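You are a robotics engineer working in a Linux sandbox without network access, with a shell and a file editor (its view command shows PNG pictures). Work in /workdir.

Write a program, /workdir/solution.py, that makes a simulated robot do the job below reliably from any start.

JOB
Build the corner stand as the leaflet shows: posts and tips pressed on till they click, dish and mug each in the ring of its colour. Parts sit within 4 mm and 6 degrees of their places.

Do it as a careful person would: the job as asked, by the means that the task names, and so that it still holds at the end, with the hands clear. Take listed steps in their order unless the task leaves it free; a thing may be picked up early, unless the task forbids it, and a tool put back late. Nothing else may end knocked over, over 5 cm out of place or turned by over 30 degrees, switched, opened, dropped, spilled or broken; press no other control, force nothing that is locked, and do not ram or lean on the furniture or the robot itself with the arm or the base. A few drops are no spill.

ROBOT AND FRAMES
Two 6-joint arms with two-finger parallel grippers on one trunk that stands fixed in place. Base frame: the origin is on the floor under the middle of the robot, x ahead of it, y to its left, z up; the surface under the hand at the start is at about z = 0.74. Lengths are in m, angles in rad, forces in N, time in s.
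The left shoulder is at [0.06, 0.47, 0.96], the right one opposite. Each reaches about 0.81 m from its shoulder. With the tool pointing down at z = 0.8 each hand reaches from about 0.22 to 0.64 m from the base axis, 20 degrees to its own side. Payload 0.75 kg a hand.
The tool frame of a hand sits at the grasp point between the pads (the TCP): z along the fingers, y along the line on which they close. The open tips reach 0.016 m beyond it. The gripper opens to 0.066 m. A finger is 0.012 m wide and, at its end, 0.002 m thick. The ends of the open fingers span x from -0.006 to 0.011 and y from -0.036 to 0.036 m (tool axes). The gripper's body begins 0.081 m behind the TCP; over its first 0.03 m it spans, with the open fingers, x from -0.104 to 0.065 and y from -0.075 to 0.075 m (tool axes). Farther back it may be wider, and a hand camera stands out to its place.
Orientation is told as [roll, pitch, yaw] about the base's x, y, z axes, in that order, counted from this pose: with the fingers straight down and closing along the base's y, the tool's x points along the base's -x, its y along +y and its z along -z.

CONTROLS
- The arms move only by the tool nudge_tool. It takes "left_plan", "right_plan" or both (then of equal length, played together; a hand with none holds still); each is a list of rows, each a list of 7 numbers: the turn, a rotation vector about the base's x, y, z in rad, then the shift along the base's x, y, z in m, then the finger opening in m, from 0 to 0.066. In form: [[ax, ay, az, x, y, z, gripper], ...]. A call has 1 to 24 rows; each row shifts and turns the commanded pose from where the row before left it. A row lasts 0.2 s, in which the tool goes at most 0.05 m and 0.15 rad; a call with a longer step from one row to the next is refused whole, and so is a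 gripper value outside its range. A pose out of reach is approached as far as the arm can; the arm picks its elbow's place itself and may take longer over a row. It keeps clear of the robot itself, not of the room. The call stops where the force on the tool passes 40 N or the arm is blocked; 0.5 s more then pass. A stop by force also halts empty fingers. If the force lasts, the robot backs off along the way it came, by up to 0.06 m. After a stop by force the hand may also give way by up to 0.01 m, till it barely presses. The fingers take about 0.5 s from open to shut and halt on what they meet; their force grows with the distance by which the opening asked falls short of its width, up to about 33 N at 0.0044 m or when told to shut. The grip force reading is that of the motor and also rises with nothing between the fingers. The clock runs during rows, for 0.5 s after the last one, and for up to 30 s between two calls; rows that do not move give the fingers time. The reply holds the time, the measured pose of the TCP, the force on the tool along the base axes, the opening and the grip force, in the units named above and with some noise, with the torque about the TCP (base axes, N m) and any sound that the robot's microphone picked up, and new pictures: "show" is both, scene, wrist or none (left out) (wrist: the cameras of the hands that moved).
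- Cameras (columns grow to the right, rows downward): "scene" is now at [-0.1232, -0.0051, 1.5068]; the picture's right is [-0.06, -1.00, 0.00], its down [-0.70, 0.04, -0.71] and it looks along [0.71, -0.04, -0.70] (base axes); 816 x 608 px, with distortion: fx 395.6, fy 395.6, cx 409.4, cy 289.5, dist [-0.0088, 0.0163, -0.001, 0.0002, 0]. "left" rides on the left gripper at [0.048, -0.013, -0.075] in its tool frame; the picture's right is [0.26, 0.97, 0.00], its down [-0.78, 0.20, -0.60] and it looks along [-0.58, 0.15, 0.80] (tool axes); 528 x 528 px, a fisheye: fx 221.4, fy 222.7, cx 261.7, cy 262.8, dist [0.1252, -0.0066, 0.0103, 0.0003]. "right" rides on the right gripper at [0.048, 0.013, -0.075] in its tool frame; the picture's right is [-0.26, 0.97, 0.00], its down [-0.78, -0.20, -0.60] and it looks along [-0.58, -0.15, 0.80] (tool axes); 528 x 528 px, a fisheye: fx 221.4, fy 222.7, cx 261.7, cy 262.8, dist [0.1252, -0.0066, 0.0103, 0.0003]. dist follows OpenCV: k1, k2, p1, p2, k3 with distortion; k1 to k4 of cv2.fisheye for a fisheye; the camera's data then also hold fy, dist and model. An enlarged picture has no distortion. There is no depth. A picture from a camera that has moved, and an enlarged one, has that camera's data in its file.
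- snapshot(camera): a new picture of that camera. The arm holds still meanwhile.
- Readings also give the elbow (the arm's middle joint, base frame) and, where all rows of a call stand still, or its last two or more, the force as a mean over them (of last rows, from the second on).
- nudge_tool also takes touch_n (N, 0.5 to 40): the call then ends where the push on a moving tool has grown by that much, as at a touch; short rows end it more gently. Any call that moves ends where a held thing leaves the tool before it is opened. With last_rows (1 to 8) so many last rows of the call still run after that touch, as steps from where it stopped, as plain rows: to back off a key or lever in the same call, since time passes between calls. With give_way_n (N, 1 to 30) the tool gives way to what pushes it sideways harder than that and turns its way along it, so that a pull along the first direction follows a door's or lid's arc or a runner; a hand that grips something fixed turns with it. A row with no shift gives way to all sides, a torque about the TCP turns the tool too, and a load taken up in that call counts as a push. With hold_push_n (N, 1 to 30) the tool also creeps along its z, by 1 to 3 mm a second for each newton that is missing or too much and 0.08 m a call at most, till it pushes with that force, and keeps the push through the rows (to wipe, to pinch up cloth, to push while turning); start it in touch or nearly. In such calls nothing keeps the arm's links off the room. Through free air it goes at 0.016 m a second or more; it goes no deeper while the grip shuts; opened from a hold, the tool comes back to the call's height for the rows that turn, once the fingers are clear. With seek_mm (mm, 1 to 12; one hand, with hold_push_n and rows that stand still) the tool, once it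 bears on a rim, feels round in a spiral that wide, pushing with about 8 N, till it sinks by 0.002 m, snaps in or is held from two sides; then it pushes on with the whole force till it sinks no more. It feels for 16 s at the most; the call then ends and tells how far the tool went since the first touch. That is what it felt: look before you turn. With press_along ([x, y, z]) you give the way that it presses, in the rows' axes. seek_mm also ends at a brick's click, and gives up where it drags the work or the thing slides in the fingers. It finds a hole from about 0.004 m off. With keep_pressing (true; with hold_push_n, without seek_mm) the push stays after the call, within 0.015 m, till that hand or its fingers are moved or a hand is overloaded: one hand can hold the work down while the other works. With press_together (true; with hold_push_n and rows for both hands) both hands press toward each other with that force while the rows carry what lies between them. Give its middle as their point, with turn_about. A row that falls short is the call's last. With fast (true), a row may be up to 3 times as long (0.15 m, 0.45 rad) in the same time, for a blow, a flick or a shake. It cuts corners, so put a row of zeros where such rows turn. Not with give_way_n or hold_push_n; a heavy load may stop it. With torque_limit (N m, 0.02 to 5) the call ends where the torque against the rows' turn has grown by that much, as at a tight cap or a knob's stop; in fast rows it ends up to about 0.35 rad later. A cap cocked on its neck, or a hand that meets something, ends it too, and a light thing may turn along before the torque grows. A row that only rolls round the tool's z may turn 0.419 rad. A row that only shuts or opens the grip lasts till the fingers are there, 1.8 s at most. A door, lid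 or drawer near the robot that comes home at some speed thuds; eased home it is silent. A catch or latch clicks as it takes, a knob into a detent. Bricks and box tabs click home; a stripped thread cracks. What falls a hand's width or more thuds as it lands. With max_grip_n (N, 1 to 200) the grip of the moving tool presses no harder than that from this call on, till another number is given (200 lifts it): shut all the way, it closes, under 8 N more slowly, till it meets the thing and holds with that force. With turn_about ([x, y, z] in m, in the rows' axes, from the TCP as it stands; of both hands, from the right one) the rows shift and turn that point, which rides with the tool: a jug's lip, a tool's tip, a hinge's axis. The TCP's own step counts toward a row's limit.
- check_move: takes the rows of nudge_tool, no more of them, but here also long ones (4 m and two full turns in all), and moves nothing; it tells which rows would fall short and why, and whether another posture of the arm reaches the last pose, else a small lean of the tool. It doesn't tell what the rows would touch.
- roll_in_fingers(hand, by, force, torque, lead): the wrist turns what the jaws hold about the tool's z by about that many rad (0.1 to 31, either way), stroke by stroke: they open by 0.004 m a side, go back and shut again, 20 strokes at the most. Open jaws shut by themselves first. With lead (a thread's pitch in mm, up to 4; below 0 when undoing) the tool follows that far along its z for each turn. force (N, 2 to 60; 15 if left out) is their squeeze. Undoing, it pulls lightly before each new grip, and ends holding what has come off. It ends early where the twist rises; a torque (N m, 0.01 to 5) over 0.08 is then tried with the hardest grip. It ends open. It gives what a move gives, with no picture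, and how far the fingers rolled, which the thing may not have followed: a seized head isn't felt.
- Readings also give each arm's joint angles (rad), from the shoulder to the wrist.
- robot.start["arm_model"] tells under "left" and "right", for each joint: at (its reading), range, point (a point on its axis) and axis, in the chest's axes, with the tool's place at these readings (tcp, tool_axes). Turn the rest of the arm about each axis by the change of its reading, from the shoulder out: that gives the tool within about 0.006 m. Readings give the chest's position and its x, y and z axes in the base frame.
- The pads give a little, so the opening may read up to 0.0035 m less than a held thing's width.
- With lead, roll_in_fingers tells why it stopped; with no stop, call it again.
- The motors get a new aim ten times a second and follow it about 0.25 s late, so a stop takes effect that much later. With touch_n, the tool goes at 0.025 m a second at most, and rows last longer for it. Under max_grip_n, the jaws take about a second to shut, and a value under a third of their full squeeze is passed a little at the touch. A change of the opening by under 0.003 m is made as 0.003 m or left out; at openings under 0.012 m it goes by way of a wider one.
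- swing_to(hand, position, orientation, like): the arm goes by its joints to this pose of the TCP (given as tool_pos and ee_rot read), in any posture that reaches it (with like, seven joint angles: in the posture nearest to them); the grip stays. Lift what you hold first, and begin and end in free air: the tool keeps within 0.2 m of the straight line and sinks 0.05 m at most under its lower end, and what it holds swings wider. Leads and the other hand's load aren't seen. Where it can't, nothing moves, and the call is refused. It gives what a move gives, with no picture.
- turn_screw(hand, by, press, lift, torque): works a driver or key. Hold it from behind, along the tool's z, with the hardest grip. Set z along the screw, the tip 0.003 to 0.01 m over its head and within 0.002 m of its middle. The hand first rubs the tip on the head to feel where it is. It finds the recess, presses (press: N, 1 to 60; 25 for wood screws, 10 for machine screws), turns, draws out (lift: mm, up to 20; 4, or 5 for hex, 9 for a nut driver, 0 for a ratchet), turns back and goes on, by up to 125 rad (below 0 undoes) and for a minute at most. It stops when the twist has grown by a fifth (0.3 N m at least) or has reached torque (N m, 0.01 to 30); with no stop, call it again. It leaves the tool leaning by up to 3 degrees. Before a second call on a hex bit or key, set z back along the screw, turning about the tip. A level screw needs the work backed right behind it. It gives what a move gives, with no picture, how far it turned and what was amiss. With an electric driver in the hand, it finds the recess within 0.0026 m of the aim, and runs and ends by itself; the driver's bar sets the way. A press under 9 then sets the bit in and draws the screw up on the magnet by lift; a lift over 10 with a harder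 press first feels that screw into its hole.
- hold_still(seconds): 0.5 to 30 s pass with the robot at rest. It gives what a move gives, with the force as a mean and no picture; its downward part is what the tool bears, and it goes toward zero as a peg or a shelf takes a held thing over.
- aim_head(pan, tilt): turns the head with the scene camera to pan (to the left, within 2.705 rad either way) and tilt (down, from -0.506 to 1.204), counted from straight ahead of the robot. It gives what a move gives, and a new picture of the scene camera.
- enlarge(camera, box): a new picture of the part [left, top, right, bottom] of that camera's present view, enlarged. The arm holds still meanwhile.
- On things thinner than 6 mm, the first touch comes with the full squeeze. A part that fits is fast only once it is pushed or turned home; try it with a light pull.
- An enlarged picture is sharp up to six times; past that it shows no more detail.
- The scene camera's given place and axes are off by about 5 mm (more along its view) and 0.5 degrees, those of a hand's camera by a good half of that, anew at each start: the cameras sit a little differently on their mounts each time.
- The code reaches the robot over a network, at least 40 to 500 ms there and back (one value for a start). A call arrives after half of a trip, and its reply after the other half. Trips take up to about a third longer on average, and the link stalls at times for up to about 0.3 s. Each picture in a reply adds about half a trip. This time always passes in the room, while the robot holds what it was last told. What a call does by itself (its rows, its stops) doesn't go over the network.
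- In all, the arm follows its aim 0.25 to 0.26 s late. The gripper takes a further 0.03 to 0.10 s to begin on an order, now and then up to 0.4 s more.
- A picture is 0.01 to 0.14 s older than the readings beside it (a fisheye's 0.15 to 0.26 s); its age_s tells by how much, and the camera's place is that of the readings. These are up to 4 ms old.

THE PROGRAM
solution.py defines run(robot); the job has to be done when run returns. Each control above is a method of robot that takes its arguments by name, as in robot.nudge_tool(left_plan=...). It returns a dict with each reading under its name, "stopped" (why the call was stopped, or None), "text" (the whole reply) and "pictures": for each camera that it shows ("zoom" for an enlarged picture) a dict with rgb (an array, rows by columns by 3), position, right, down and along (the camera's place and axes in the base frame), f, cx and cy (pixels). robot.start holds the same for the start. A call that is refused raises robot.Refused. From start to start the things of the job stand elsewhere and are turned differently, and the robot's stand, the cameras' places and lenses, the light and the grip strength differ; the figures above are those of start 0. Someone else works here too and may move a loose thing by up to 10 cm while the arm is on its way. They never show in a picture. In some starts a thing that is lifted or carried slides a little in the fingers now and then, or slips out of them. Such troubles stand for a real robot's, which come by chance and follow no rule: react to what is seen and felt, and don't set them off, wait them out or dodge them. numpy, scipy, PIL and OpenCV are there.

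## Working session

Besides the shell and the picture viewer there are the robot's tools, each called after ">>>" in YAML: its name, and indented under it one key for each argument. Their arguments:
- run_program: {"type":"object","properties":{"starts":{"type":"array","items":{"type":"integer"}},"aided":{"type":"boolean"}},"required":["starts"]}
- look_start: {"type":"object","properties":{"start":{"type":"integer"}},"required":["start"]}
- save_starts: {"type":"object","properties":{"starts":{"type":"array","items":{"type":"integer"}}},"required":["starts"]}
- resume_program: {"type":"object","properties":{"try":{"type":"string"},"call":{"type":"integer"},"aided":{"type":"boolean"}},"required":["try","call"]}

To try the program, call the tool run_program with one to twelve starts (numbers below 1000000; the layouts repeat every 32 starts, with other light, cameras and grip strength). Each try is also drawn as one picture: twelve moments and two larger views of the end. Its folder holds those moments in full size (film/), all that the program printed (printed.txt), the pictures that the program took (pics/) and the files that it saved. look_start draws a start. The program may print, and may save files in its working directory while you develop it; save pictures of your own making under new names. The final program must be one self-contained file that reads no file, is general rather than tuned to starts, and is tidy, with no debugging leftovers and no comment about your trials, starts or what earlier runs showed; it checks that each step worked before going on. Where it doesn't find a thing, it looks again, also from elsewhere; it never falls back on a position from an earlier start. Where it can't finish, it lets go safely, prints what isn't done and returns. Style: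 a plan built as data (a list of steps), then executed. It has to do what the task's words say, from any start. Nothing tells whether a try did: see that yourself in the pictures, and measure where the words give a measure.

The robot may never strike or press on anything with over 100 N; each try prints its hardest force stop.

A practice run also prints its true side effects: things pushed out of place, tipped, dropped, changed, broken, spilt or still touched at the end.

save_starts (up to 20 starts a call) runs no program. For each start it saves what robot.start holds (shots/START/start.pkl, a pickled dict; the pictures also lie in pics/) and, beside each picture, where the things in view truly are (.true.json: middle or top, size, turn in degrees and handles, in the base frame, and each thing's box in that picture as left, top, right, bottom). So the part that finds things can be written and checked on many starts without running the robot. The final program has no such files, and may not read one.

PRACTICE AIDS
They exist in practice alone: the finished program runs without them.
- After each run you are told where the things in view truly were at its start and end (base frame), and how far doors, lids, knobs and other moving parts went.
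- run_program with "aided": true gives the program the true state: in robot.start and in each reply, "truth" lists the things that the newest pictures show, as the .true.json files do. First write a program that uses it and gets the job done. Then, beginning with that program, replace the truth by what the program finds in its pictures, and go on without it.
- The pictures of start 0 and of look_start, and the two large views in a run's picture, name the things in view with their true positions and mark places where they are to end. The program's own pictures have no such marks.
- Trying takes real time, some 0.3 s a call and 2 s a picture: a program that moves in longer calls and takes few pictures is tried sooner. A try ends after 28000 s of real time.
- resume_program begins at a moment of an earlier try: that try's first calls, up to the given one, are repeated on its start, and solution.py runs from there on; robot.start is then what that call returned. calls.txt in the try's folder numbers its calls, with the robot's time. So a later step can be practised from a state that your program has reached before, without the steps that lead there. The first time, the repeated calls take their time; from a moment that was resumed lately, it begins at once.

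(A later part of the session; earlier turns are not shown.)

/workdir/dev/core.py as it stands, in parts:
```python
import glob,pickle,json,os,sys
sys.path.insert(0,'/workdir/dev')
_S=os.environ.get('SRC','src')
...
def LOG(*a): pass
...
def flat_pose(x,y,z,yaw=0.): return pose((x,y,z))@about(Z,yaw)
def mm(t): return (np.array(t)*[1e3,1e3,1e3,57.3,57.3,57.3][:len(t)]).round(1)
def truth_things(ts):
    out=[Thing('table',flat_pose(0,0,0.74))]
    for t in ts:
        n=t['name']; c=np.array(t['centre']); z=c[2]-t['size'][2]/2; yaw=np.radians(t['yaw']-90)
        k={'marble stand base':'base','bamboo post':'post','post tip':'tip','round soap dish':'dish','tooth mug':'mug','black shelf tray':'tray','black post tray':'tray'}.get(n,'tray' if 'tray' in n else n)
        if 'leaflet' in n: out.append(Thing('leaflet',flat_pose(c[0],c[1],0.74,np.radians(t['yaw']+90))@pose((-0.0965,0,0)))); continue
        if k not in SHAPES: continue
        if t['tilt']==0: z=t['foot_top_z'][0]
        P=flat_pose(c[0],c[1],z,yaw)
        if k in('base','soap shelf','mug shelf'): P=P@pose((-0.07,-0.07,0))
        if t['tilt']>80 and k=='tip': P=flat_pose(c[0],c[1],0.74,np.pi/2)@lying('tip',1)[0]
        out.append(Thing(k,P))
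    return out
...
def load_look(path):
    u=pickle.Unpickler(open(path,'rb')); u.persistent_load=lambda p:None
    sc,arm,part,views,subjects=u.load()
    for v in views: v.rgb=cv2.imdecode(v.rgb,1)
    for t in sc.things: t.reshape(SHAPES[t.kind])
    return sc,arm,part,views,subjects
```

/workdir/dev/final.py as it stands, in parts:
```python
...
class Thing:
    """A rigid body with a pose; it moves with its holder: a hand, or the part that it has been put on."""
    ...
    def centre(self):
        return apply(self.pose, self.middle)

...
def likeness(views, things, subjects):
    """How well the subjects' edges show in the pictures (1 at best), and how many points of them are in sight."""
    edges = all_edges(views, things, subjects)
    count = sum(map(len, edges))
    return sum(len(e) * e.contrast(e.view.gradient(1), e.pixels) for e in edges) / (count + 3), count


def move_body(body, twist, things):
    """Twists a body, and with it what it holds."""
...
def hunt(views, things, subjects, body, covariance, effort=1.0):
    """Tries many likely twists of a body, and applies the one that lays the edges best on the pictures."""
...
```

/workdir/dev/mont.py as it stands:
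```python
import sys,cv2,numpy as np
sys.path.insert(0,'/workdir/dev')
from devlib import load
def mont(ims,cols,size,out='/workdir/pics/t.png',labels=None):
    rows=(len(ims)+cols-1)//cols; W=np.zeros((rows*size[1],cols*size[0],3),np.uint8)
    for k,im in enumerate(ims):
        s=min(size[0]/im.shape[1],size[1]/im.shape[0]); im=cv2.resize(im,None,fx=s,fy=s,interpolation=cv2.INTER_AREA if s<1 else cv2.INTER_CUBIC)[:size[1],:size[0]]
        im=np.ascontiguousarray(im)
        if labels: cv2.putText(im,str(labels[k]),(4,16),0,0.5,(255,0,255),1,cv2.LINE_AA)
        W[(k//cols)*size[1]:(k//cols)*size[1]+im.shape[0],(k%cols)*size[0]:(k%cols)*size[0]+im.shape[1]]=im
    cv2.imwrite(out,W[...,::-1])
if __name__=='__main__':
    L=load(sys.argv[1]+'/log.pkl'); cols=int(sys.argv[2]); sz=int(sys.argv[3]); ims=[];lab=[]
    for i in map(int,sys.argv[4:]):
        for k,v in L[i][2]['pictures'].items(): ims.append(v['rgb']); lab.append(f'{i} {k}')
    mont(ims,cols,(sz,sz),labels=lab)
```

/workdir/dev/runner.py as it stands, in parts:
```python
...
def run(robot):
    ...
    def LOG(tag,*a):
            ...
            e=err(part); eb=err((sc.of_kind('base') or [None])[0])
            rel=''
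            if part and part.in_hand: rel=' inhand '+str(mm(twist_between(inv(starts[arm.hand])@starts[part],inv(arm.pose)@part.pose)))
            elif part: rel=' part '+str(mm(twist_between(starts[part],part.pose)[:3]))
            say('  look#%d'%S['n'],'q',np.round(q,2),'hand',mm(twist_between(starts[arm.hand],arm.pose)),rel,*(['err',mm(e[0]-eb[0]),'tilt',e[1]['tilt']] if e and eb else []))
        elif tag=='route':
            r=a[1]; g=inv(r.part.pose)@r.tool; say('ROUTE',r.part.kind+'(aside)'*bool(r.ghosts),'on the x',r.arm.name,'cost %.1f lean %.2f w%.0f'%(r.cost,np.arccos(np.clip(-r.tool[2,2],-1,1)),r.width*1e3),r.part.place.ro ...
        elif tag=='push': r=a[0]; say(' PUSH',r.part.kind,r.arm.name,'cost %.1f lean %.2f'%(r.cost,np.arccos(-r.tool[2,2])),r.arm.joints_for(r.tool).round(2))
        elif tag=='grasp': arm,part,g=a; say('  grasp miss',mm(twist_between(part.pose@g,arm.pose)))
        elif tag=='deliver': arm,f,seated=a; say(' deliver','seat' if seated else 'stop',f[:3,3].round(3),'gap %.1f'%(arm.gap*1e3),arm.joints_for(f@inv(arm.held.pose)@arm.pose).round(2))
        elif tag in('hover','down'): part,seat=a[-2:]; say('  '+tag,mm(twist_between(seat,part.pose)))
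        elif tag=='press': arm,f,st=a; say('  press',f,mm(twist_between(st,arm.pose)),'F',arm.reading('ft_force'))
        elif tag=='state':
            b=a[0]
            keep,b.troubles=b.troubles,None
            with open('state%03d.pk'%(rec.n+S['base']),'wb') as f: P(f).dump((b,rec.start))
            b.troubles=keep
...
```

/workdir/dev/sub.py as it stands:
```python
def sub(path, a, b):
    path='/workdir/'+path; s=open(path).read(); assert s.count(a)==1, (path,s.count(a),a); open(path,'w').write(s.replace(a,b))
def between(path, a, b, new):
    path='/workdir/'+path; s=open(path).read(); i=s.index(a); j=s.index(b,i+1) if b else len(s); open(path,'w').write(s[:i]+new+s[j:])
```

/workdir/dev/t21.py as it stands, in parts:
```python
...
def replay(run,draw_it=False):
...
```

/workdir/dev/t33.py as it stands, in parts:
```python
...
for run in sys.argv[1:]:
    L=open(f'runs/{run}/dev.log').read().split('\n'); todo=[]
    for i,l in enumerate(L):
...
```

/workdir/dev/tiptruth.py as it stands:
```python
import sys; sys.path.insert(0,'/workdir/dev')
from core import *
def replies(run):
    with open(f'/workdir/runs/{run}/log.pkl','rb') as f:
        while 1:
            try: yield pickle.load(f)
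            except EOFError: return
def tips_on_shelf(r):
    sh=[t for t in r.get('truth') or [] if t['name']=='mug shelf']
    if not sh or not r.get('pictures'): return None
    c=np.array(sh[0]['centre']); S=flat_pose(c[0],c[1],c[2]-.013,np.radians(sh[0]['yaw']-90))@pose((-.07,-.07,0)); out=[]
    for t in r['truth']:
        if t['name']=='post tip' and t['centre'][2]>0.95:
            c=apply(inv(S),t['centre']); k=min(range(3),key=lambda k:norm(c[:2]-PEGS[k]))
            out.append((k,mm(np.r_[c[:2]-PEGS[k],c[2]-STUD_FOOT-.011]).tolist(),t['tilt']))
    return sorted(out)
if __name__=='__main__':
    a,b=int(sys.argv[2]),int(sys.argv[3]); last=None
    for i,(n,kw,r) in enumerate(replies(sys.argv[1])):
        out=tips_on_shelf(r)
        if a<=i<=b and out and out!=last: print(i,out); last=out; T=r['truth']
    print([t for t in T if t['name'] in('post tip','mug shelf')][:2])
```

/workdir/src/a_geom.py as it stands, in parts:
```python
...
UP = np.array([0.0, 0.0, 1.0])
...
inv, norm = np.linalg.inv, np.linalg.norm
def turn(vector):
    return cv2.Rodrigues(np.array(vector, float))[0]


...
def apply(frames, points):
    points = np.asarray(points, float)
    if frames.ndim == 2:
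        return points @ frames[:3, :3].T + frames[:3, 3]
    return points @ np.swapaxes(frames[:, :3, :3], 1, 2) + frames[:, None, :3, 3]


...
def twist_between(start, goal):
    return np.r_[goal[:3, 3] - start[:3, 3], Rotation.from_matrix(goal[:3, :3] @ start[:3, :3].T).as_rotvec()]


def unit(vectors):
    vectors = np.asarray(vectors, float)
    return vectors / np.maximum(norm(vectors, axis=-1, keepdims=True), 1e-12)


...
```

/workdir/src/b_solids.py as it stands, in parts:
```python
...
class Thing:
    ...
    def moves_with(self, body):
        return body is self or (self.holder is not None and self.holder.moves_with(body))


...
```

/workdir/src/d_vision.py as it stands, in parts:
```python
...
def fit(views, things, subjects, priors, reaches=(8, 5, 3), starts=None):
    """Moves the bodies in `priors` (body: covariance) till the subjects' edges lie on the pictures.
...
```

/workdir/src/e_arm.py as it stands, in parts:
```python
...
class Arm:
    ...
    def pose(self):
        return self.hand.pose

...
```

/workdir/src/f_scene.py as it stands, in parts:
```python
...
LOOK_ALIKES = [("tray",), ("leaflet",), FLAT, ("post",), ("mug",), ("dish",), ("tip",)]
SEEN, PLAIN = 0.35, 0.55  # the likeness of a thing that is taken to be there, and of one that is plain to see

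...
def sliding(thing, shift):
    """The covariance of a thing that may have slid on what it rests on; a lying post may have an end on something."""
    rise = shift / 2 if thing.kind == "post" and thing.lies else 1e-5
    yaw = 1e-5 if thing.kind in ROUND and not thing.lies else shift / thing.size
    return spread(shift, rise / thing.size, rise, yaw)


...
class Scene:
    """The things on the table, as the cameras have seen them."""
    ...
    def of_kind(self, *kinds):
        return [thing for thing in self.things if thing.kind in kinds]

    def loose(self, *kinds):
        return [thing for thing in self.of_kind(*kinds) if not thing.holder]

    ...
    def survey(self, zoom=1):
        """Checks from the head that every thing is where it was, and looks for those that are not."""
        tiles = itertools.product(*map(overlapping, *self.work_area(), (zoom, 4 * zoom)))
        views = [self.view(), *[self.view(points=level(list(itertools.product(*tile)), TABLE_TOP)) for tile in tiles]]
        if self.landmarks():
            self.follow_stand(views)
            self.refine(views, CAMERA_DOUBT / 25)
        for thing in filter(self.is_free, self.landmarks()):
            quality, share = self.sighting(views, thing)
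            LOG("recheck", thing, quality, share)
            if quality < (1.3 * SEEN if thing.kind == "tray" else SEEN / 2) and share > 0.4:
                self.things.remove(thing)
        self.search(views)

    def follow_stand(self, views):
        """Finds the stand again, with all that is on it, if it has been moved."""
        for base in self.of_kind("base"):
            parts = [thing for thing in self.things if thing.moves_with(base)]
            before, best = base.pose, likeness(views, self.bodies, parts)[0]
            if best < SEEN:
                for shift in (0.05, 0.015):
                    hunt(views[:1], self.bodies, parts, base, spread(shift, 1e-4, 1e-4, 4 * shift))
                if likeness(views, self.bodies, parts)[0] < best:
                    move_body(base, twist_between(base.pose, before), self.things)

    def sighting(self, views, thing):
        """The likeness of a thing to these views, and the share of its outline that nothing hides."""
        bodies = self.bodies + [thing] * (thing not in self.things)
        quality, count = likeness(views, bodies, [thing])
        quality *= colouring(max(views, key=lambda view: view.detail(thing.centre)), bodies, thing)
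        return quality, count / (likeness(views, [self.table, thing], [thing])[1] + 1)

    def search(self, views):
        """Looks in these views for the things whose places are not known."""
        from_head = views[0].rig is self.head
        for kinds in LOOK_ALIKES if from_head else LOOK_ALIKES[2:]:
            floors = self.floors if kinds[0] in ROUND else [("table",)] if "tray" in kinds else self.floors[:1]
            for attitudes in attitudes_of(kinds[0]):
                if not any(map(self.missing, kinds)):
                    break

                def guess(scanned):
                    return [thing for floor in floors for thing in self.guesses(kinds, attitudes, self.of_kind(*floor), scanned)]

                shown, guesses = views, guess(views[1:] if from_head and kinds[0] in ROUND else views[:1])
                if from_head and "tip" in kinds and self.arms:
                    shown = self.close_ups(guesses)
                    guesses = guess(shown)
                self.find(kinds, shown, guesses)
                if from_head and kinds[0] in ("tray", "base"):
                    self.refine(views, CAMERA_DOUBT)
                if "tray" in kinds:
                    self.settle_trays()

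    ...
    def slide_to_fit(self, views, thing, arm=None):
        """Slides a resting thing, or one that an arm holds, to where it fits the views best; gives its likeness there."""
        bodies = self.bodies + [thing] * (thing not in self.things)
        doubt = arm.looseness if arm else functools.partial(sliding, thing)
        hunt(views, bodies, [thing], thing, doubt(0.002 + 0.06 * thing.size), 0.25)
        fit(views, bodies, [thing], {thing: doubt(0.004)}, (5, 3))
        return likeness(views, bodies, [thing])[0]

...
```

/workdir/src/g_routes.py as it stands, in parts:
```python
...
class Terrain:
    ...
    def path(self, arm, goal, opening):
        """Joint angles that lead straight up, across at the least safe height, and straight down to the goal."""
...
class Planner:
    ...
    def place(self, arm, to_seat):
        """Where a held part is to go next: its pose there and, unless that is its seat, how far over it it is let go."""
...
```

```bash
cd /workdir && cat > dev/t34.py <<'EOF'
# in-hand statistics: true part position vs predicted (from the pick) and vs estimate, in the ray's horizontal frame
import sys,re; sys.path.insert(0,'/workdir/dev')
from core import *
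from tiptruth import replies
NAMES={'marble stand base':'base','bamboo post':'post','post tip':'tip','round soap dish':'dish','tooth mug':'mug'}
out=[]
for run in sys.argv[1:]:
    T=[]
    for n,kw,r in replies(run): T.append(r.get('truth') if r.get('pictures') else None)
    first=None; k=0
    for l in open(f'runs/{run}/dev.log'):
        if 'grasp miss' in l: first=None; k=0
        m=re.match(r'\s*(\d+)\s+\d+\s+look#(\d+).*inhand \[([^\]]*)\]',l)
        if not m: continue
        call,look=int(m[1]),int(m[2]); tw=np.array(m[3].split(),float)/[1e3,1e3,1e3,57.3,57.3,57.3]
        try: sc,arm,part,views,subj=load_look(f'runs/{run}/look{look:03d}.pk')
        except Exception as e: continue
        rel=inv(arm.pose)@part.pose
        if first is None: first=pose(rel[:3,3]-tw[:3],turn(-tw[3:])@rel[:3,:3])
        k+=1
        if part.kind not in('tip','post'): continue
        tr=[u for t in T[call-2:call+1] if t for u in t]
        def near(kind,p):
            c=[u for u in tr if NAMES.get(u['name'],u['name'])==kind]
            return min(c,key=lambda u:norm(np.array(u['centre'])-p)) if c else None
        sup=[t for t in sc.of_kind(*FLAT) if (t.kind=='base' or t.holder)]; sup=max(sup,key=lambda t:t.place[2])
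        us=near(sup.kind,sup.centre); up=near(part.kind,part.centre)
        if not us or not up or norm((part.centre-sup.centre)[:2])>0.12 or norm(up['centre']-part.centre)>0.03: continue
        c=np.array(us['centre']); h={'base':.016,'soap shelf':.0145,'mug shelf':.013}[sup.kind]
        S=flat_pose(c[0],c[1],c[2]-h,np.radians(us['yaw']-90))@pose((-.07,-.07,0))
        true=apply(sup.pose@inv(S),up['centre'])
        ray=part.centre-views[0].eye; a=unit(ray*(1,1,0)); R=np.array([a,np.cross(UP,a),UP])
        pred=apply(arm.pose@first,part.middle)
        nh=likeness(views[1:],sc.bodies,[part])[1]
        out.append((run,look,part.kind,k,mm(R@(true-pred)),mm(R@(true-part.centre)),up['tilt'],round(np.degrees(np.arccos(min(1,part.pose[2,2])))),round(np.arccos(-arm.pose[2,2]),2),nh))
        print(*out[-1],flush=True)
EOF
(python3 dev/t34.py $(ls runs | grep -E '^036') > /tmp/ih36.txt 2>&1 &  python3 dev/t34.py $(ls runs | grep -E '^035|^032_start(2|9|13|22|23|31)$') > /tmp/ih35.txt 2>&1; wait); cat /tmp/ih35.txt /tmp/ih36.txt | grep ' tip [13] ' | cut -c1-120
```

```text
032_start13 64 tip 1 [-0.  -0.7  1.2] [-0.1 -1.2  0.8] 1 2 0.9 31
032_start13 66 tip 3 [-0.2  0.2  1.1] [-0.3 -0.1  0.6] 1 0 0.88 30
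032_start13 71 tip 1 [-0.1 -0.5 -0.8] [-0.5 -0.1 -0.6] 1 2 0.62 11
032_start13 73 tip 3 [-0.1 -0.5 -0.5] [-0.8 -0.1 -0.2] 0 0 0.6 9
032_start13 84 tip 1 [-1.1 -0.2  0.6] [-1.2 -0.3  0.6] 2 2 0.03 38
032_start13 86 tip 3 [-1.  -0.1  0.5] [-1.2 -0.1  0.6] 1 0 0.01 37
032_start2 74 tip 1 [-0.4  0.5 -0.5] [-0.9  0.4 -0.5] 1 1 0.81 29
032_start2 76 tip 3 [-0.4  1.1 -0.4] [-0.2  1.  -0.7] 1 1 0.78 25
032_start2 81 tip 1 [-0.2  0.5 -0.3] [-0.5  0.3  0.3] 1 1 0.62 15
032_start2 83 tip 3 [-0.3  0.4 -0.8] [-0.7  0.3 -0.1] 1 0 0.6 9
032_start2 92 tip 1 [ 2.3 -0.3  0.8] [-1.4 -1.   0.1] 7 5 0.92 0
032_start2 94 tip 3 [ 1.5 -0.5  1.8] [-2.3 -0.8  1.5] 1 0 0.82 0
032_start22 64 tip 1 [-1.  -0.5 -0.2] [-0.9 -0.4 -0.3] 2 1 0.29 40
032_start22 66 tip 3 [-0.8 -0.4 -0.3] [-0.7 -0.2 -0.4] 0 0 0.3 36
032_start22 71 tip 1 [ 0.2  0.8 -0.5] [-0.   0.4 -0.2] 7 6 0.69 33
032_start22 73 tip 3 [-2.   0.3 -0.7] [-0.8  0.4 -0.4] 1 1 0.76 34
032_start22 79 tip 1 [ 2.5 -1.1 -0.2] [ 2.5 -3.2 -0.3] 6 88 1.1 0
032_start22 81 tip 3 [ 1.1 -0.7  0.6] [-0.5 -0.4  0.1] 2 2 1.0 31
032_start23 70 tip 1 [ 0.1  0.1 -1.1] [-0.1  0.1 -0.8] 1 1 0.41 21
032_start23 72 tip 3 [-0.5 -0.6 -0.7] [-1.1 -0.6 -0. ] 1 1 0.4 20
032_start23 77 tip 1 [ 1.6 -0.1 -0.8] [ 1.1 -0.3 -0.9] 1 2 0.81 0
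032_start23 79 tip 3 [ 1.4  0.1 -0.5] [ 0.6  0.  -0.2] 1 0 0.77 0
032_start23 84 tip 1 [1.6 0.1 0.3] [1.1 0.1 0.3] 1 2 0.81 9
032_start23 86 tip 3 [ 0.8 -0.  -0.4] [ 0.5 -0.1 -0.3] 1 0 0.78 8
032_start31 70 tip 1 [ 1.2 -0.2 -1.1] [-0.5  0.  -0.6] 1 2 0.48 25
032_start31 72 tip 3 [ 0.8  0.1 -1.4] [-0.9  0.4 -0.8] 2 0 0.52 18
032_start31 77 tip 1 [ 1.8  0.  -0.9] [ 0.5 -0.2 -0.3] 1 2 0.62 15
032_start31 79 tip 3 [ 1.8  0.1 -1.2] [ 0.7 -0.2 -0.6] 0 0 0.6 12
032_start31 87 tip 1 [ 0.2 -0.9 -2.1] [-0.2 -0.8 -0.9] 7 7 0.88 33
032_start31 89 tip 3 [ 0.2 -0.3 -0.7] [-0.2 -0.2  0.9] 0 0 0.77 14
032_start9 68 tip 1 [ 1.3 -1.  -1.8] [-0.7 -1.  -0.4] 1 0 0.32 27
032_start9 70 tip 3 [ 1.1 -0.8 -1.6] [-0.9 -0.7 -0.3] 2 0 0.32 28
032_start9 75 tip 1 [ 1.3  0.8 -0.5] [ 0.5  0.7 -0.3] 1 2 0.82 8
032_start9 77 tip 3 [0.9 1.3 0.1] [0.1 1.1 0.4] 1 0 0.78 6
032_start9 84 tip 1 [ 0.2 -0.2  1.3] [-0.7  0.3  0.2] 1 2 1.01 15
032_start9 86 tip 3 [ 1.  -0.2  1.6] [-0.   0.3  0.5] 2 1 0.97 14
035_start0 70 tip 1 [ 0.1 -1.8 -0.7] [ 0.6 -1.5 -0.8] 1 4 0.91 14
035_start0 72 tip 3 [ 0.4 -1.1  0.1] [ 1.2 -1.2  0. ] 3 0 0.85 15
035_start0 80 tip 1 [-0.1  1.2 -1. ] [ 0.   1.3 -0.6] 3 3 0.61 18
035_start0 82 tip 3 [ 0.4  1.1 -1.1] [ 0.9  1.2 -0.7] 1 0 0.66 6
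035_start0 89 tip 1 [ 3.  -0.  -1.6] [ 3.  -0.4 -1.7] 5 1 0.71 0
035_start0 91 tip 3 [ 2.9  0.8 -1.5] [ 3.   0.3 -1.6] 5 1 0.7 0
035_start20 75 tip 1 [ 0.2 -1.   0.2] [-0.3 -0.5 -0.5] 6 5 0.6 20
035_start20 77 tip 3 [ 0.4 -0.7  0.5] [-0.2 -0.2 -0.2] 1 0 0.61 11
035_start20 83 tip 1 [0.8 0.1 0.9] [-0.3  0.1  0.6] 1 1 0.5 20
035_start20 85 tip 3 [ 0.5 -0.5  0.3] [-0.6 -0.3  0.3] 1 0 0.51 17
035_start20 94 tip 1 [ 0.9  0.1 -0.2] [ 0.5  0.2 -0.4] 2 1 0.82 0
035_start20 96 tip 3 [-0.1 -0.6  0.3] [-0.6 -0.4  0.2] 0 0 0.8 0
035_start24 65 tip 1 [ 1.3 -0.5 -0.6] [ 1.2 -0.3 -0.2] 2 2 0.43 37
035_start24 67 tip 3 [ 0.5 -0.5  0.2] [ 0.2 -0.4  1. ] 1 0 0.41 30
035_start24 75 tip 1 [ 3.  -0.9 -1.1] [ 0.1 -0.3 -0. ] 3 3 0.72 46
035_start24 77 tip 3 [ 1.6 -1.2 -1. ] [ 0.2 -0.5 -0.5] 1 1 0.7 31
035_start24 84 tip 1 [ 0.5  0.7 -1. ] [-0.5  1.1 -1.1] 1 0 0.58 50
035_start24 86 tip 3 [ 0.7  1.1 -0.4] [-0.2  1.5 -0.7] 1 0 0.57 45
035_start26 66 tip 1 [ 0.9  0.1 -1.3] [-1.1  0.2 -0. ] 3 4 0.56 25
035_start26 68 tip 3 [ 0.6 -0.2 -0.9] [-1.2  0.   0.2] 2 0 0.63 14
035_start26 74 tip 1 [ 0.9  0.3 -0.7] [ 0.4  0.2 -0.7] 1 1 0.89 0
035_start26 76 tip 3 [ 0.8  0.5 -0.6] [ 0.   0.4 -0.5] 0 0 0.9 0
035_start26 85 tip 1 [ 1.5  0.7 -0.6] [-2.2  0.7  1.1] 2 1 0.63 3
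035_start26 87 tip 3 [ 2.4 -0.  -1. ] [-1.3 -0.   0.6] 2 0 0.63 0
035_start28 63 tip 1 [ 0.9 -0.3 -0.8] [ 0.3 -0.3 -0.3] 1 1 0.39 19
035_start28 65 tip 3 [ 0.9 -0.2  0.3] [ 0.4 -0.3  0.6] 1 0 0.41 15
035_start28 70 tip 1 [-4.2  0.3  1.6] [-1.1  0.8  0.9] 1 1 1.01 18
035_start28 72 tip 3 [-3.8 -0.1  1.5] [-0.8  0.5  0.6] 1 0 1.0 15
035_start28 79 tip 1 [-0.2  0.4 -3.8] [ 0.1 -0.6 -0.9] 14 7 0.6 12
035_start28 81 tip 3 [ 0.7  0.3 -3.8] [-0.  -0.4 -0.3] 13 3 0.72 12
035_start30 88 tip 1 [ 1.4 -0.5 -1.2] [-1.1 -0.3  0.2] 0 2 0.49 26
035_start30 90 tip 3 [ 0.7  0.3 -0.3] [-0.8  0.5  0.6] 3 0 0.53 20
035_start30 96 tip 1 [ 0.6 -0.6 -0.5] [ 0.5 -0.3 -0. ] 1 1 0.81 0
035_start30 98 tip 3 [ 0.3 -0.1 -1.4] [-2.9  0.   0.9] 0 4 0.79 0
035_start31 73 tip 1 [-0.1 -0.2 -0.5] [-0.2 -0.1 -0.6] 1 0 0.6 14
035_start31 75 tip 3 [ 0.9 -0.6 -0.7] [ 0.9 -0.6 -0.8] 1 0 0.6 7
035_start31 81 tip 1 [-0.5  0.6  0.2] [-0.4  0.7  0.2] 1 1 0.6 14
035_start31 83 tip 3 [-0.1  0.8  0.5] [0.2 0.9 0.4] 0 0 0.6 10
035_start31 89 tip 1 [-0.  -0.4  0.2] [-0.3 -0.4 -0.1] 5 0 0.89 0
035_start31 91 tip 3 [-0.8 -0.8  0.8] [-2.  -1.6  0.2] 5 3 0.89 0
036_start1 69 tip 1 [ 1.2 -0.5 -1.8] [ 0.3 -0.6 -0.8] 1 1 0.31 32
036_start1 71 tip 3 [ 0.5 -0.5 -2.1] [-0.7 -0.6 -0.7] 1 0 0.32 30
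036_start1 77 tip 1 [-0.1  0.4 -1. ] [-0.3  0.3 -0.6] 2 2 0.61 45
036_start1 79 tip 3 [-0.9  0.3 -0.1] [-0.2  0.2 -0.1] 1 1 0.6 40
036_start1 89 tip 1 [ 1.3  0.3 -0.1] [1.1 0.2 0.2] 3 3 0.55 5
036_start1 91 tip 3 [ 0.2 -0.1 -0. ] [-0.6 -0.1  0.7] 1 0 0.49 9
036_start17 85 tip 1 [-1.4 -0.8 -0.2] [-1.2 -0.9 -0.1] 1 1 0.5 25
036_start17 87 tip 3 [-0.4 -0.1 -0.5] [-0.3 -0.1 -0.3] 1 1 0.51 20
036_start17 94 tip 1 [-0.6  0.8 -0.8] [-4.6  0.8  1.4] 1 4 0.69 15
036_start17 96 tip 3 [-0.9  0.7 -0. ] [-4.9  0.7  2. ] 3 0 0.75 0
036_start17 112 tip 1 [ 4.1  0.6 -1.8] [ 1.1  0.2 -0.3] 1 2 0.81 17
036_start17 114 tip 3 [ 2.4  0.4 -1.4] [-0.3 -0.  -0. ] 2 0 0.79 15
036_start17 121 tip 1 [ 0.6  1.  -2.4] [-0.7  1.3 -2.9] 173 1 0.89 31
036_start17 123 tip 3 [ 2.2 -0.  -2.5] [ 2.1  0.  -4.2] 150 2 0.88 27
036_start17 129 tip 1 [2.1 0.7 0.3] [ 0.2  0.2 -0.2] 6 7 0.89 35
036_start17 131 tip 3 [1.8 1.  0.8] [ 0.1  0.7 -0. ] 1 0 0.82 31
036_start26 67 tip 1 [ 0.3 -0.2 -4.7] [-1.6 -0.9 -0.3] 9 6 0.5 29
036_start26 69 tip 3 [ 0.5 -0.5 -4.3] [-1.7 -0.5  0.5] 4 0 0.54 30
036_start26 75 tip 1 [ 2.  0. -0.] [ 1.5 -0.2  0. ] 2 1 0.79 7
036_start26 77 tip 3 [ 1.6  0.6 -0.9] [ 0.9  0.4 -0.6] 1 0 0.78 0
036_start26 87 tip 1 [ 0.9  0.1 -0.2] [ 0.8  0.  -0.9] 1 2 0.52 17
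036_start26 89 tip 3 [ 1.2  0.8 -0.1] [ 1.3  0.7 -1.1] 1 0 0.48 18
036_start29 72 tip 1 [ 0.4 -1.1 -0.6] [-0.4 -1.1  0.5] 0 1 0.21 41
036_start29 74 tip 3 [ 0.5 -0.5 -1.2] [-0.4 -0.5  0.2] 0 0 0.2 41
036_start29 80 tip 1 [0.1 0.2 0.4] [-0.9  0.2  0.4] 1 1 0.91 38
036_start29 82 tip 3 [-0.  -0.5  0.1] [-0.8 -0.9  0.1] 1 1 0.89 37
036_start29 90 tip 1 [ 2.4 -0.4 -1.1] [ 2.2 -0.7 -0.5] 2 2 0.82 0
036_start29 92 tip 3 [ 3.  -0.4 -0.9] [ 2.1 -0.8 -0.2] 1 0 0.79 0
036_start3 68 tip 1 [-0.6 -0.4 -0.2] [-0.7 -0.6  0.1] 1 0 0.21 42
036_start3 70 tip 3 [-0.2  0.1 -0.3] [-0.4 -0.1  0.5] 1 0 0.21 43
036_start3 76 tip 1 [-1.   0.6  0.7] [-0.7  0.3  0.6] 1 1 0.5 23
036_start3 78 tip 3 [-0.5  0.5  0.4] [-0.1  0.4  0.4] 0 0 0.49 23
036_start3 84 tip 1 [ 1.8  0.8 -2.9] [ 0.6  0.8 -0.9] 1 1 0.3 38
036_start3 86 tip 3 [ 2.1  0.9 -3.6] [ 0.8  1.1 -1.4] 0 0 0.28 30
036_start30 86 tip 1 [ 1.8 -0.5 -0.4] [-1.  -0.3  0.3] 1 2 0.52 31
036_start30 88 tip 3 [ 1.7 -1.1 -0.4] [-1.  -0.9  0.2] 3 1 0.55 29
036_start30 94 tip 1 [-0.7 -0.2 -3. ] [ 0.3 -0.6  0.2] 6 6 0.81 46
036_start30 96 tip 3 [-2.9 -0.3 -2.8] [-0.4 -0.4  0. ] 0 1 0.89 42
036_start30 103 tip 1 [ 2.4  0.2 -2.6] [-0.4  0.4 -0.2] 1 0 0.5 30
036_start30 105 tip 3 [ 2.4  0.1 -2.1] [0.1 0.3 0.2] 0 0 0.5 26
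036_start5 76 tip 1 [ 1.1 -0.8 -1.6] [-0.2 -0.8 -0.1] 0 1 0.3 31
036_start5 78 tip 3 [ 1.4 -0.1 -1.5] [ 0.2  0.  -0.2] 1 1 0.32 28
036_start5 86 tip 1 [ 0.5 -0.2 -0.8] [ 0.  -0.1 -0.4] 1 1 0.5 24
036_start5 88 tip 3 [ 0.7 -0.1 -0.5] [0.1 0.1 0.2] 0 0 0.49 23
036_start5 95 tip 1 [ 1.5  0.5 -1.3] [ 1.2  0.6 -1.2] 1 1 0.5 11
036_start5 97 tip 3 [ 2.   0.5 -0.3] [1.3 0.5 0.1] 1 0 0.48 11
```

```bash
cd /workdir && cat /tmp/ih35.txt /tmp/ih36.txt | grep ' post 3 ' | python3 -c "
import sys,re,numpy as np
R=[]
for l in sys.stdin:
    v=[float(x) for x in re.sub(r'[\[\]]',' ',l).split()[4:]]; R.append(v)
    if np.hypot(v[3],v[4])>1.6 or v[6]>3: print(l.strip())
R=np.array(R); print(len(R),R.mean(0).round(1),R.std(0).round(1))
"; for r in 035 036; do bash dev/brief.sh $r | grep -E ' (post|dish|mug|soap|mug shelf)' | grep -E 'd\([^)]*\) \| d\([^)]*\) \| d|post.*d\([^)]*\) \| d\(|\*\*' | grep -v 'Not done' | cut -c1-200; done | grep -v 'things near' | head -40; cat src/b_solids.py | sed -n 1,60p
```

```text
035_start20 9 post 3 [0.8 1.2 1.9] [-1.1  1.5  1.2] 1 0 0.61 25
035_start20 15 post 3 [0.4 1.1 0.2] [-1.1  1.4 -0.5] 1 0 0.78 0
035_start24 15 post 3 [-0.1  1.   0.4] [-1.3  1.2  0.2] 1 0 0.69 16
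035_start24 21 post 3 [ 2.5 -0.9 -0. ] [-1.5 -1.2  0.2] 2 0 0.74 0
035_start24 41 post 3 [ 0.1 -0.4  0.8] [-1.8 -0.4  0.8] 2 0 0.7 30
035_start26 21 post 3 [ 0.4 -1.6  0.6] [-0.3 -1.9  0. ] 1 0 0.79 0
035_start28 21 post 3 [-0.5 -2.   0.7] [-0.4 -2.1 -0.3] 0 0 0.5 8
035_start28 40 post 3 [-1.1  0.3  1.3] [-3.4  0.3  0.7] 2 0 0.73 15
036_start20 9 post 3 [  8.8 -11.2  -1.9] [  8.9 -11.   -1.3] 1 1 0.61 46
036_start20 16 post 3 [13.  -5.3  1.3] [11.9 -5.1  0.5] 1 0 0.79 20
036_start20 23 post 3 [10.6 -9.5 -0.9] [ 9.5 -9.2  0. ] 1 1 0.41 39
036_start26 9 post 3 [ 0.8 -1.1 -3.7] [-1.9 -1.1  0.1] 3 0 0.73 14
036_start29 23 post 3 [ 2.4 -0.6 -0.6] [ 1.8 -1.  -1.2] 1 1 0.69 19
036_start29 45 post 3 [-1.1 -0.2 -9.5] [-2.2 -0.3 -0.7] 2 0 0.8 29
129 [ 0.8 -0.3  0.1  0.1 -0.3 -0.2  0.6  0.2  0.7 34.4] [ 1.8  1.5  1.2  1.7  1.5  0.6  0.6  0.4  0.2 26.4]
78 t368 #10 post r c0.6 l0.40 | seat | d(4.2,12.1) | d(0.9,1.2) | snap@10.5  minq 0.85/0.77 n9
335 t891 #51 post r c0.7 l0.40 | seat | d(0.7,1.5) | d(0.7,1.3) | PUSH l1.18 | snap@20.0 | d(0.6,1.)  minq 0.81/0.79 n9
640 t1658 #93 mug r c0.5 l0.55 | seat | d(1.1,1.1) | d(1.5,0.8) | **699 #100 PRINT The stand is built.  minq 0.66/0.36 n7
78 t386 #10 post l c2.2 l0.80 | seat | d(0.3,1.3) | d(0.2,1.1) | PUSH l1.18 | snap@16.0 | d(0.4,1.)  minq 0.73/0.70 n9
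644 t1635 #91 tip l c3.0 l0.80 | seat | d(4.8,3.4) | d(0.6,21.7) | **685 #98 PRINT Trouble: the left camera does not show the mug shelf where expected  minq 0.50/0.62 n7
stop | **764 #108 PRINT Trouble: no loose dish is to be seen  minq 0.37/0.84 n10
**826 #116 PRINT Trouble: no loose dish is to be seen  minq 0.36/1.00 n8
**888 #124 PRINT Trouble: no loose dish is to be seen  minq 0.36/1.00 n8
**950 #132 PRINT Trouble: no loose dish is to be seen  minq 0.37/1.00 n8
**1012 #140 PRINT Trouble: no loose dish is to be seen  minq 0.36/1.00 n8
**1074 #148 PRINT Trouble: no loose dish is to be seen  minq 0.38/1.00 n8
**1136 #156 PRINT Trouble: no loose dish is to be seen  minq 0.37/1.00 n8
**1198 #164 PRINT Trouble: no loose dish is to be seen  minq 0.37/1.00 n8
**1260 #172 PRINT Trouble: no loose dish is to be seen  minq 0.38/1.00 n8
**1322 #180 PRINT Trouble: no loose dish is to be seen  minq 0.37/1.00 n8
**1384 #188 PRINT Trouble: no loose dish is to be seen  minq 0.38/1.00 n8
627 t1715 #89 mug r c2.9 l1.00 | seat | d(0.7,0.6) | d(1.4,0.6) | **688 #96 PRINT The stand is built.  minq 0.64/0.60 n7
368 t1001 #54 mug shelf l c0.3 l0.30 | seat | **386 #56 STOPPED stopped in row 6 (left hand): the held thing left the tool; the commanded pose is now the measured one  minq 0.92/0.95 n2
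576 t1512 #82 tip l c1.6 l0.60 | seat | d(5.2,0.6) | d(0.9,23.) | **619 #89 PRINT Trouble: the left camera does not show the mug shelf where expected  minq 0.54/0.49 n7
thud, thud, thud, thud | stop | **641 #91 PRINT Trouble: no arm can take a dish to its seat  minq 0.58/0.79 n2
**650 #91 PRINT Trouble: no arm can take a dish to its seat
**710 #99 PRINT Trouble: no loose dish is to be seen  minq 0.42/1.00 n8
**772 #107 PRINT Trouble: no loose dish is to be seen  minq 0.42/1.00 n8
**834 #115 PRINT Trouble: no loose dish is to be seen  minq 0.42/1.00 n8
**896 #123 PRINT Trouble: no loose dish is to be seen  minq 0.45/1.00 n8
**958 #131 PRINT Trouble: no loose dish is to be seen  minq 0.39/1.00 n8
**1020 #139 PRINT Trouble: no loose dish is to be seen  minq 0.40/1.00 n8
**1082 #147 PRINT Trouble: no loose dish is to be seen  minq 0.43/1.00 n8
**1144 #155 PRINT Trouble: no loose dish is to be seen  minq 0.46/1.00 n8
**1206 #163 PRINT Trouble: no loose dish is to be seen  minq 0.41/1.00 n8
**1268 #171 PRINT Trouble: no loose dish is to be seen  minq 0.40/1.00 n8
584 t1580 #84 mug r c1.3 l0.85 | seat | d(0.8,1.1) | d(1.3,0.4) | **645 #91 PRINT The stand is built.  minq 0.63/0.56 n7
377 t1095 #55 post r c1.2 l0.80 | seat | d(0.4,1.) | snap@18.0 | **460 #65 PRINT Trouble: no arm can take a post to its seat  minq 0.72/0.76 n10
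469 t1541 #65 post r c4.7 l0.56 | **474 #66 PRINT Trouble: the right camera does not show the post where expected  minq 0.76/0.11 n1
**483 #66 PRINT Trouble: no arm can take a post to its seat
490 t1679 #66 post r c12.3 l0.03 | **499 #68 PRINT Trouble: the right camera does not show the post where expected  minq 0.59/0.14 n2
stop | **593 #76 PRINT Trouble: no arm can take a post to its seat  minq 0.90/0.51 n2
**609 #76 PRINT Trouble: no arm can take a post to its seat
667 t2556 #80 post r c9.6 l0.14 | **671 #81 PRINT Trouble: the right camera does not show the post where expected  minq 0.76/0.06 n1
726 t2960 #85 post l c0.8 l0.40 | **732 #86 PRINT Trouble: the left camera does not show the post where expected  minq 0.72/0.12 n1


# ----------------------------------------------------------------------------
# Solids: they cast rays, give their edges and tell how near a point is
# ----------------------------------------------------------------------------

# How each material looks: brightness (steel has none of its own), orange against blue, green.
LOOKS = {
    "table": (0.62, 0.18, 0.03), "tray": (0.52, 0.0, 0.0), "marble": (0.63, 0.02, 0.0),
    "white": (0.65, 0.01, 0.0), "bamboo": (0.57, 0.32, 0.02), "end grain": (0.6, 0.25, 0.02),
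    "steel": (np.nan, 0.02, 0.0), "mirrored bamboo": (0.51, 0.26, 0.02), "hole": (0.45, 0.0, 0.0),
    "blue": (0.58, -0.33, -0.02), "green": (0.55, 0.02, 0.26),
    "robot": (0.42, 0.0, 0.0), "finger": (0.45, 0.04, 0.0), "paper": (0.63, 0.04, 0.01), "room": (0.60, 0.04, 0.0),
    "table or tray": (0.57, 0.09, 0.015), "blue inside": (0.52, -0.34, -0.02), "green inside": (0.46, 0.02, 0.24)}
MATERIAL = {name: number for number, name in enumerate(LOOKS)}
LOOK = np.array(list(LOOKS.values()))
WOODEN = np.isin(list(LOOKS), ("table", "bamboo", "end grain"))
# Materials whose look varies, and the only ones against which their edges can be relied on.
FICKLE = {"robot": (), "room": ("blue", "green"), "steel": ("bamboo", "end grain", "mirrored bamboo")}


class Lathe:
    """A body of revolution about an upright axis; the profile lists (radius, height, material)."""

    def __init__(self, profile, centre=(0.0, 0.0)):
        self.centre = np.array([*centre, 0.0])
        self.r, self.z = np.array([p[:2] for p in profile], float).T
        self.materials = [MATERIAL[p[2]] for p in profile[1:]]

    def bands(self):
        return zip(self.r[:-1], self.z[:-1], self.r[1:], self.z[1:], self.materials)

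    def corners(self):
        reach = self.r.max()
        return self.centre + list(itertools.product((-reach, reach), (-reach, reach),
                                                    (self.z.min(), self.z.max())))

    def cast(self, eye, rays):
        ex, ey, ez = eye - self.centre
        dx, dy, dz = rays.T
        depth, seen = np.full(len(rays), np.inf), np.zeros(len(rays), int)
        for r0, z0, r1, z1, material in self.bands():
            with np.errstate(all="ignore"):
                if z0 == z1:
                    t = (z0 - ez) / dz
                    r = np.hypot(ex + t * dx, ey + t * dy)
                    hits = [(t, (r - r0) * (r - r1) <= 0)]
                else:
                    slope = (r1 - r0) / (z1 - z0)
                    r = r0 + slope * (ez - z0)
                    a = dx * dx + dy * dy - (slope * dz) ** 2
                    b = ex * dx + ey * dy - r * slope * dz
                    root = np.sqrt(b * b - a * (ex * ex + ey * ey - r * r))
                    hits = [(t, (ez + t * dz - z0) * (ez + t * dz - z1) <= 0)
                            for t in ((-b - root) / a, (-b + root) / a)]
                for t, within in hits:
                    nearer = within & (t > 0) & (t < depth)
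                    depth[nearer], seen[nearer] = t[nearer], material
        return depth, seen
```

```bash
cd /workdir && mkdir -p old/v10 && cp src/*.py old/v10/
cat > dev/t35.py <<'EOF'
import sys; sys.path.insert(0,'/workdir/dev')
import core
from core import *
import t21
find=Scene.find
def f2(self,kinds,views,guesses):
    if kinds==FLAT:
        for g in guesses:
            t=Thing('base',g.pose); q0=likeness(views,self.bodies+[t],[t])[0]; q=self.slide_to_fit(views,t)
            print(g.centre.round(3),round(np.degrees(np.arctan2(g.pose[1,0],g.pose[0,0]))),'%.2f -> %.2f'%(q0,q),t.centre.round(3),round(np.degrees(np.arctan2(t.pose[1,0],t.pose[0,0]))))
    find(self,kinds,views,guesses)
    if kinds==FLAT: raise SystemExit
Scene.find=f2
t21.replay(sys.argv[1])
EOF
python3 dev/t35.py 036_start20 | grep -E '^\[0\.(4[89]|5[0-3])' ; grep -h "found base" runs/03[2-6]*/dev.log | awk '{print $5}' | sort -n | tr '\n' ' '; echo; grep -h "found.*shelf" runs/03[2-6]*/dev.log | awk '{print $6}' | sort -n | tr '\n' ' '; grep -h "recheck" runs/03[2-6]*/dev.log | grep -v "share0.[0-3]" | awk '{print $4,$5,$6}' | sort | uniq -c | sort -rn | head -20
```

```text
[0.536 0.147 0.757] 171 0.05 -> 0.50 [0.511 0.16  0.757] 164
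[0.519 0.217 0.757] 36 -0.01 -> 0.12 [0.519 0.222 0.757] 29
0.51 0.51 0.53 0.53 0.64 0.73 0.77 0.80 0.83 0.83 0.84 0.84 0.84 0.86 0.86 0.86 0.87 0.88 0.88 0.91 0.91 0.92 0.92 0.92 0.92 0.93 0.93 0.93 
0.48 0.75 0.79 0.83 0.84 0.86 0.86 0.86 0.87 0.88 0.88 0.88 0.88 0.89 0.90 0.90 0.90 0.90 0.90 0.91 0.91 0.92 0.92 0.92 0.92 0.93 0.94 0.94 0.94 0.94 0.95 0.95 0.95 0.95 0.95 0.95 0.96 0.96 0.96 0.96 0.96 0.97 0.97 0.97 0.97 0.97 0.97 0.97 0.97 0.97 0.98 0.98 0.98 0.98 0.99 0.99 0.99 0.99 0.99       3 tip q0.18 share0.99
      2 tip q0.45 share0.99
      2 tip q0.42 share0.80
      2 tip q0.19 share0.99
      2 dish q-0.02 share0.69
      1 tray q0.42 share0.79
      1 tray q0.28 share0.84
      1 tip q0.42 share0.83
      1 tip q0.40 share0.76
      1 tip q0.40 share0.74
      1 tip q0.38 share0.99
      1 tip q0.38 share0.76
      1 tip q0.37 share0.82
      1 tip q0.36 share0.81
      1 tip q0.36 share0.79
      1 tip q0.34 share0.97
      1 tip q0.25 share0.86
      1 tip q0.21 share0.99
      1 tip q0.21 share0.86
      1 tip q0.20 share0.79
```

```bash
cd /workdir && cat dev/sub.py && python3 - <<'EOF'
import sys; sys.path.insert(0,'dev')
from sub import *
between('src/f_scene.py','    def follow_stand(self, views):','    def sighting(self','''    def follow_flat_parts(self, views):
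        """Finds the base, with all that is on it, and the loose shelves again if they do not fit the views well."""
        for flat, shifts in itertools.product(self.loose(*FLAT), [(0.01,), (0.02, 0.007), (0.05, 0.015)]):
            parts = [thing for thing in self.things if thing.moves_with(flat)]
            before, best = flat.pose, likeness(views, self.bodies, parts)[0]
            if best < EXACT:
                for shift in shifts:
                    hunt(views[:1] if shift > 0.02 else views, self.bodies, parts, flat, sliding(flat, shift))
                fit(views, self.bodies, parts, {flat: sliding(flat, 0.004)}, (5, 3))
                LOG("follow", flat.kind, shifts, best, likeness(views, self.bodies, parts)[0], twist_between(before, flat.pose))
                if likeness(views, self.bodies, parts)[0] < best + 0.05:
                    move_body(flat, twist_between(flat.pose, before), self.things)

''')
sub('src/f_scene.py','self.follow_stand(views)','self.follow_flat_parts(views)')
sub('src/f_scene.py','''                if from_head and kinds[0] in ("tray", "base"):
''','''                if from_head and kinds[0] in ("tray", "base"):
                    self.follow_flat_parts(views)
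''')
sub('src/f_scene.py','SEEN, PLAIN = 0.35, 0.55  # the likeness of a thing that is taken to be there, and of one that is plain to see','SEEN, PLAIN, EXACT = 0.35, 0.55, 0.75  # the likeness of a thing that is there, is plain to see, and is well placed')
EOF
sed -n 1,200p src/b_solids.py | sed -n 120,190p
cat > dev/t35.py <<'EOF'
import sys; sys.path.insert(0,'/workdir/dev')
import core
from core import *
import t21
ref=Scene.refine
class Done(Exception): pass
def f2(self,views,d):
    if self.of_kind('base'): q0=[round(likeness(views,self.bodies,[t])[0],2) for t in self.of_kind(*FLAT)]
    ref(self,views,d)
    if self.of_kind('base'): print(run,[(t.kind[:4],round(likeness(views,self.bodies,[t])[0],2)) for t in self.of_kind(*FLAT)],q0,flush=True); raise Done
Scene.refine=f2
ff=Scene.follow_flat_parts
def f3(self,views):
    core.LOG=lambda tag,*a: print('   ',a[0],a[1],'%.2f %.2f'%a[2:4],mm(a[4])) if tag=='follow' else None
    ff(self,views)
Scene.follow_flat_parts=f3
for run in sys.argv[1:]:
    try: t21.replay(run)
    except Done: pass
EOF
L=$(grep -E "found (base 0\.[4-7]|.* shelf 0\.[4-7])" runs/03[2-6]*/dev.log | cut -d/ -f2 | uniq); echo $L; cat dev/both.sh; bash dev/both.sh dev/t35.py $L
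```

```text
def sub(path, a, b):
    path='/workdir/'+path; s=open(path).read(); assert s.count(a)==1, (path,s.count(a),a); open(path,'w').write(s.replace(a,b))
def between(path, a, b, new):
    path='/workdir/'+path; s=open(path).read(); i=s.index(a); j=s.index(b,i+1) if b else len(s); open(path,'w').write(s[:i]+new+s[j:])

def level(outline, z):
    return np.c_[outline, np.full(len(outline), z)]


class Thing:
    """A rigid body with a pose; it moves with its holder: a hand, or the part that it has been put on."""

    def __init__(self, kind, frame, solids=None):
        self.kind, self.pose, self.holder = kind, frame, None
        self.fast = self.home = False  # whether it has clicked, and whether it is known to sit as it should
        self.reshape(solids or SHAPES[kind])

    def reshape(self, solids):
        self.solids = solids
        corners = np.vstack([solid.corners() for solid in solids])
        self.middle = (corners.min(0) + corners.max(0)) / 2
        self.size = norm(corners - self.middle, axis=1).max()

    @property
    def place(self):
        return self.pose[:3, 3]

    @property
    def centre(self):
        return apply(self.pose, self.middle)

    @property
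    def in_hand(self):
        return self.holder is not None and self.holder.kind == "hand"

    @property
    def lies(self):
        return abs(self.pose[2, 2]) < 0.5

    @property
    def corners(self):
        return apply(self.pose, np.vstack([solid.corners() for solid in self.solids]))

    @property
    def root(self):
        return self.holder.root if self.holder else self

    def moves_with(self, body):
        return body is self or (self.holder is not None and self.holder.moves_with(body))


def cast(things, eye, rays):
    """For each ray: how far it goes, the material it meets and the index of that thing."""
    depth = np.full(len(rays), np.inf)
    material, owner = np.full(len(rays), MATERIAL["room"]), np.full(len(rays), -1)
    for index, thing in enumerate(things):
        offset = thing.centre - eye
        near = np.flatnonzero(offset @ offset - np.maximum(rays @ offset, 0) ** 2 < thing.size ** 2)
        if not len(near):
            continue
        local_eye, local_rays = apply(inv(thing.pose), eye), rays[near] @ thing.pose[:3, :3]
        for solid in thing.solids:
            t, seen = solid.cast(local_eye, local_rays)
            nearer = t < depth[near]
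            which = near[nearer]
            depth[which], material[which], owner[which] = t[nearer], seen[nearer], index
    return depth, material, owner


def heights(things, spots):
    """For each spot on the table: how high the things over it reach, and the index of the topmost one."""
    eye = np.array([0.5, 0.0, 1000.0])
    rays = unit(level(spots, TABLE_TOP) - eye)
    depth, _, owner = cast(things, eye, rays)
    return np.maximum(eye[2] + rays[:, 2] * depth, TABLE_TOP), owner
032_start20 032_start23 033_start6 035_start20 035_start26 036_start20 036_start26
#!/bin/bash
# both.sh script a b c d ... : runs the script on the starts in two processes
export OMP_NUM_THREADS=1 OPENBLAS_NUM_THREADS=1
s=$1; shift; n=$(( ($#+1)/2 ))
python3 $s "${@:1:$n}" > /tmp/a.txt 2>&1 &
python3 $s "${@:$((n+1))}" > /tmp/b.txt 2>&1; wait; cat /tmp/a.txt /tmp/b.txt
    base (0.01,) 0.60 0.60 [-0.  0. -0. -0.  0.  0.]
    base (0.02, 0.007) 0.60 0.62 [ 0.1 -0.1  0.   0.  -0.  -0. ]
    base (0.05, 0.015) 0.60 0.60 [ 0.1 -0.  -0.   0.  -0.  -0. ]
032_start20 [('soap', np.float32(0.94)), ('mug ', np.float32(0.9)), ('base', np.float32(0.86))] [np.float32(0.93), np.float32(0.89), np.float32(0.6)]
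032_start23 [('mug ', np.float32(0.93)), ('base', np.float32(0.93)), ('soap', np.float32(0.93))] [np.float32(0.91), np.float32(0.81), np.float32(0.92)]
    base (0.01,) 0.73 0.73 [-0.  0. -0.  0.  0.  0.]
    base (0.02, 0.007) 0.73 0.73 [ 0. -0. -0.  0.  0. -0.]
    base (0.05, 0.015) 0.73 0.73 [ 0. -0.  0.  0. -0. -0.]
033_start6 [('base', np.float32(0.8)), ('mug ', np.float32(0.89)), ('soap', np.float32(0.84))] [np.float32(0.73), np.float32(0.87), np.float32(0.82)]
    base (0.01,) 0.59 0.60 [ 0.1 -0.1 -0.  -0.   0.  -0. ]
    base (0.02, 0.007) 0.59 0.59 [-0.  0.  0.  0.  0.  0.]
    base (0.05, 0.015) 0.59 0.59 [ 0. -0. -0. -0.  0. -0.]
035_start20 [('mug ', np.float32(0.91)), ('soap', np.float32(0.94)), ('base', np.float32(0.87))] [np.float32(0.89), np.float32(0.93), np.float32(0.59)]
    base (0.01,) 0.66 0.66 [-0.  0.  0.  0. -0.  0.]
    base (0.02, 0.007) 0.66 0.66 [ 0. -0. -0.  0.  0. -0.]
    base (0.05, 0.015) 0.66 0.65 [-0.1  0.   0.  -0.   0.   0. ]
035_start26 [('soap', np.float32(0.98)), ('mug ', np.float32(0.94)), ('base', np.float32(0.87))] [np.float32(0.96), np.float32(0.91), np.float32(0.66)]
    base (0.01,) 0.60 0.60 [ 0.  0. -0.  0.  0.  0.]
    base (0.02, 0.007) 0.60 0.60 [ 0.1 -0.  -0.   0.  -0.  -0. ]
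    base (0.05, 0.015) 0.60 0.60 [ 0.1 -0.1 -0.  -0.   0.  -0. ]
036_start20 [('soap', np.float32(0.94)), ('mug ', np.float32(0.91)), ('base', np.float32(0.87))] [np.float32(0.93), np.float32(0.89), np.float32(0.6)]
    base (0.01,) 0.64 0.64 [ 0. -0.  0.  0. -0. -0.]
    base (0.02, 0.007) 0.64 0.64 [ 0.  0. -0.  0. -0. -0.]
    base (0.05, 0.015) 0.64 0.64 [ 0. -0.  0.  0. -0. -0.]
036_start26 [('soap', np.float32(0.98)), ('mug ', np.float32(0.94)), ('base', np.float32(0.88))] [np.float32(0.97), np.float32(0.91), np.float32(0.64)]
```

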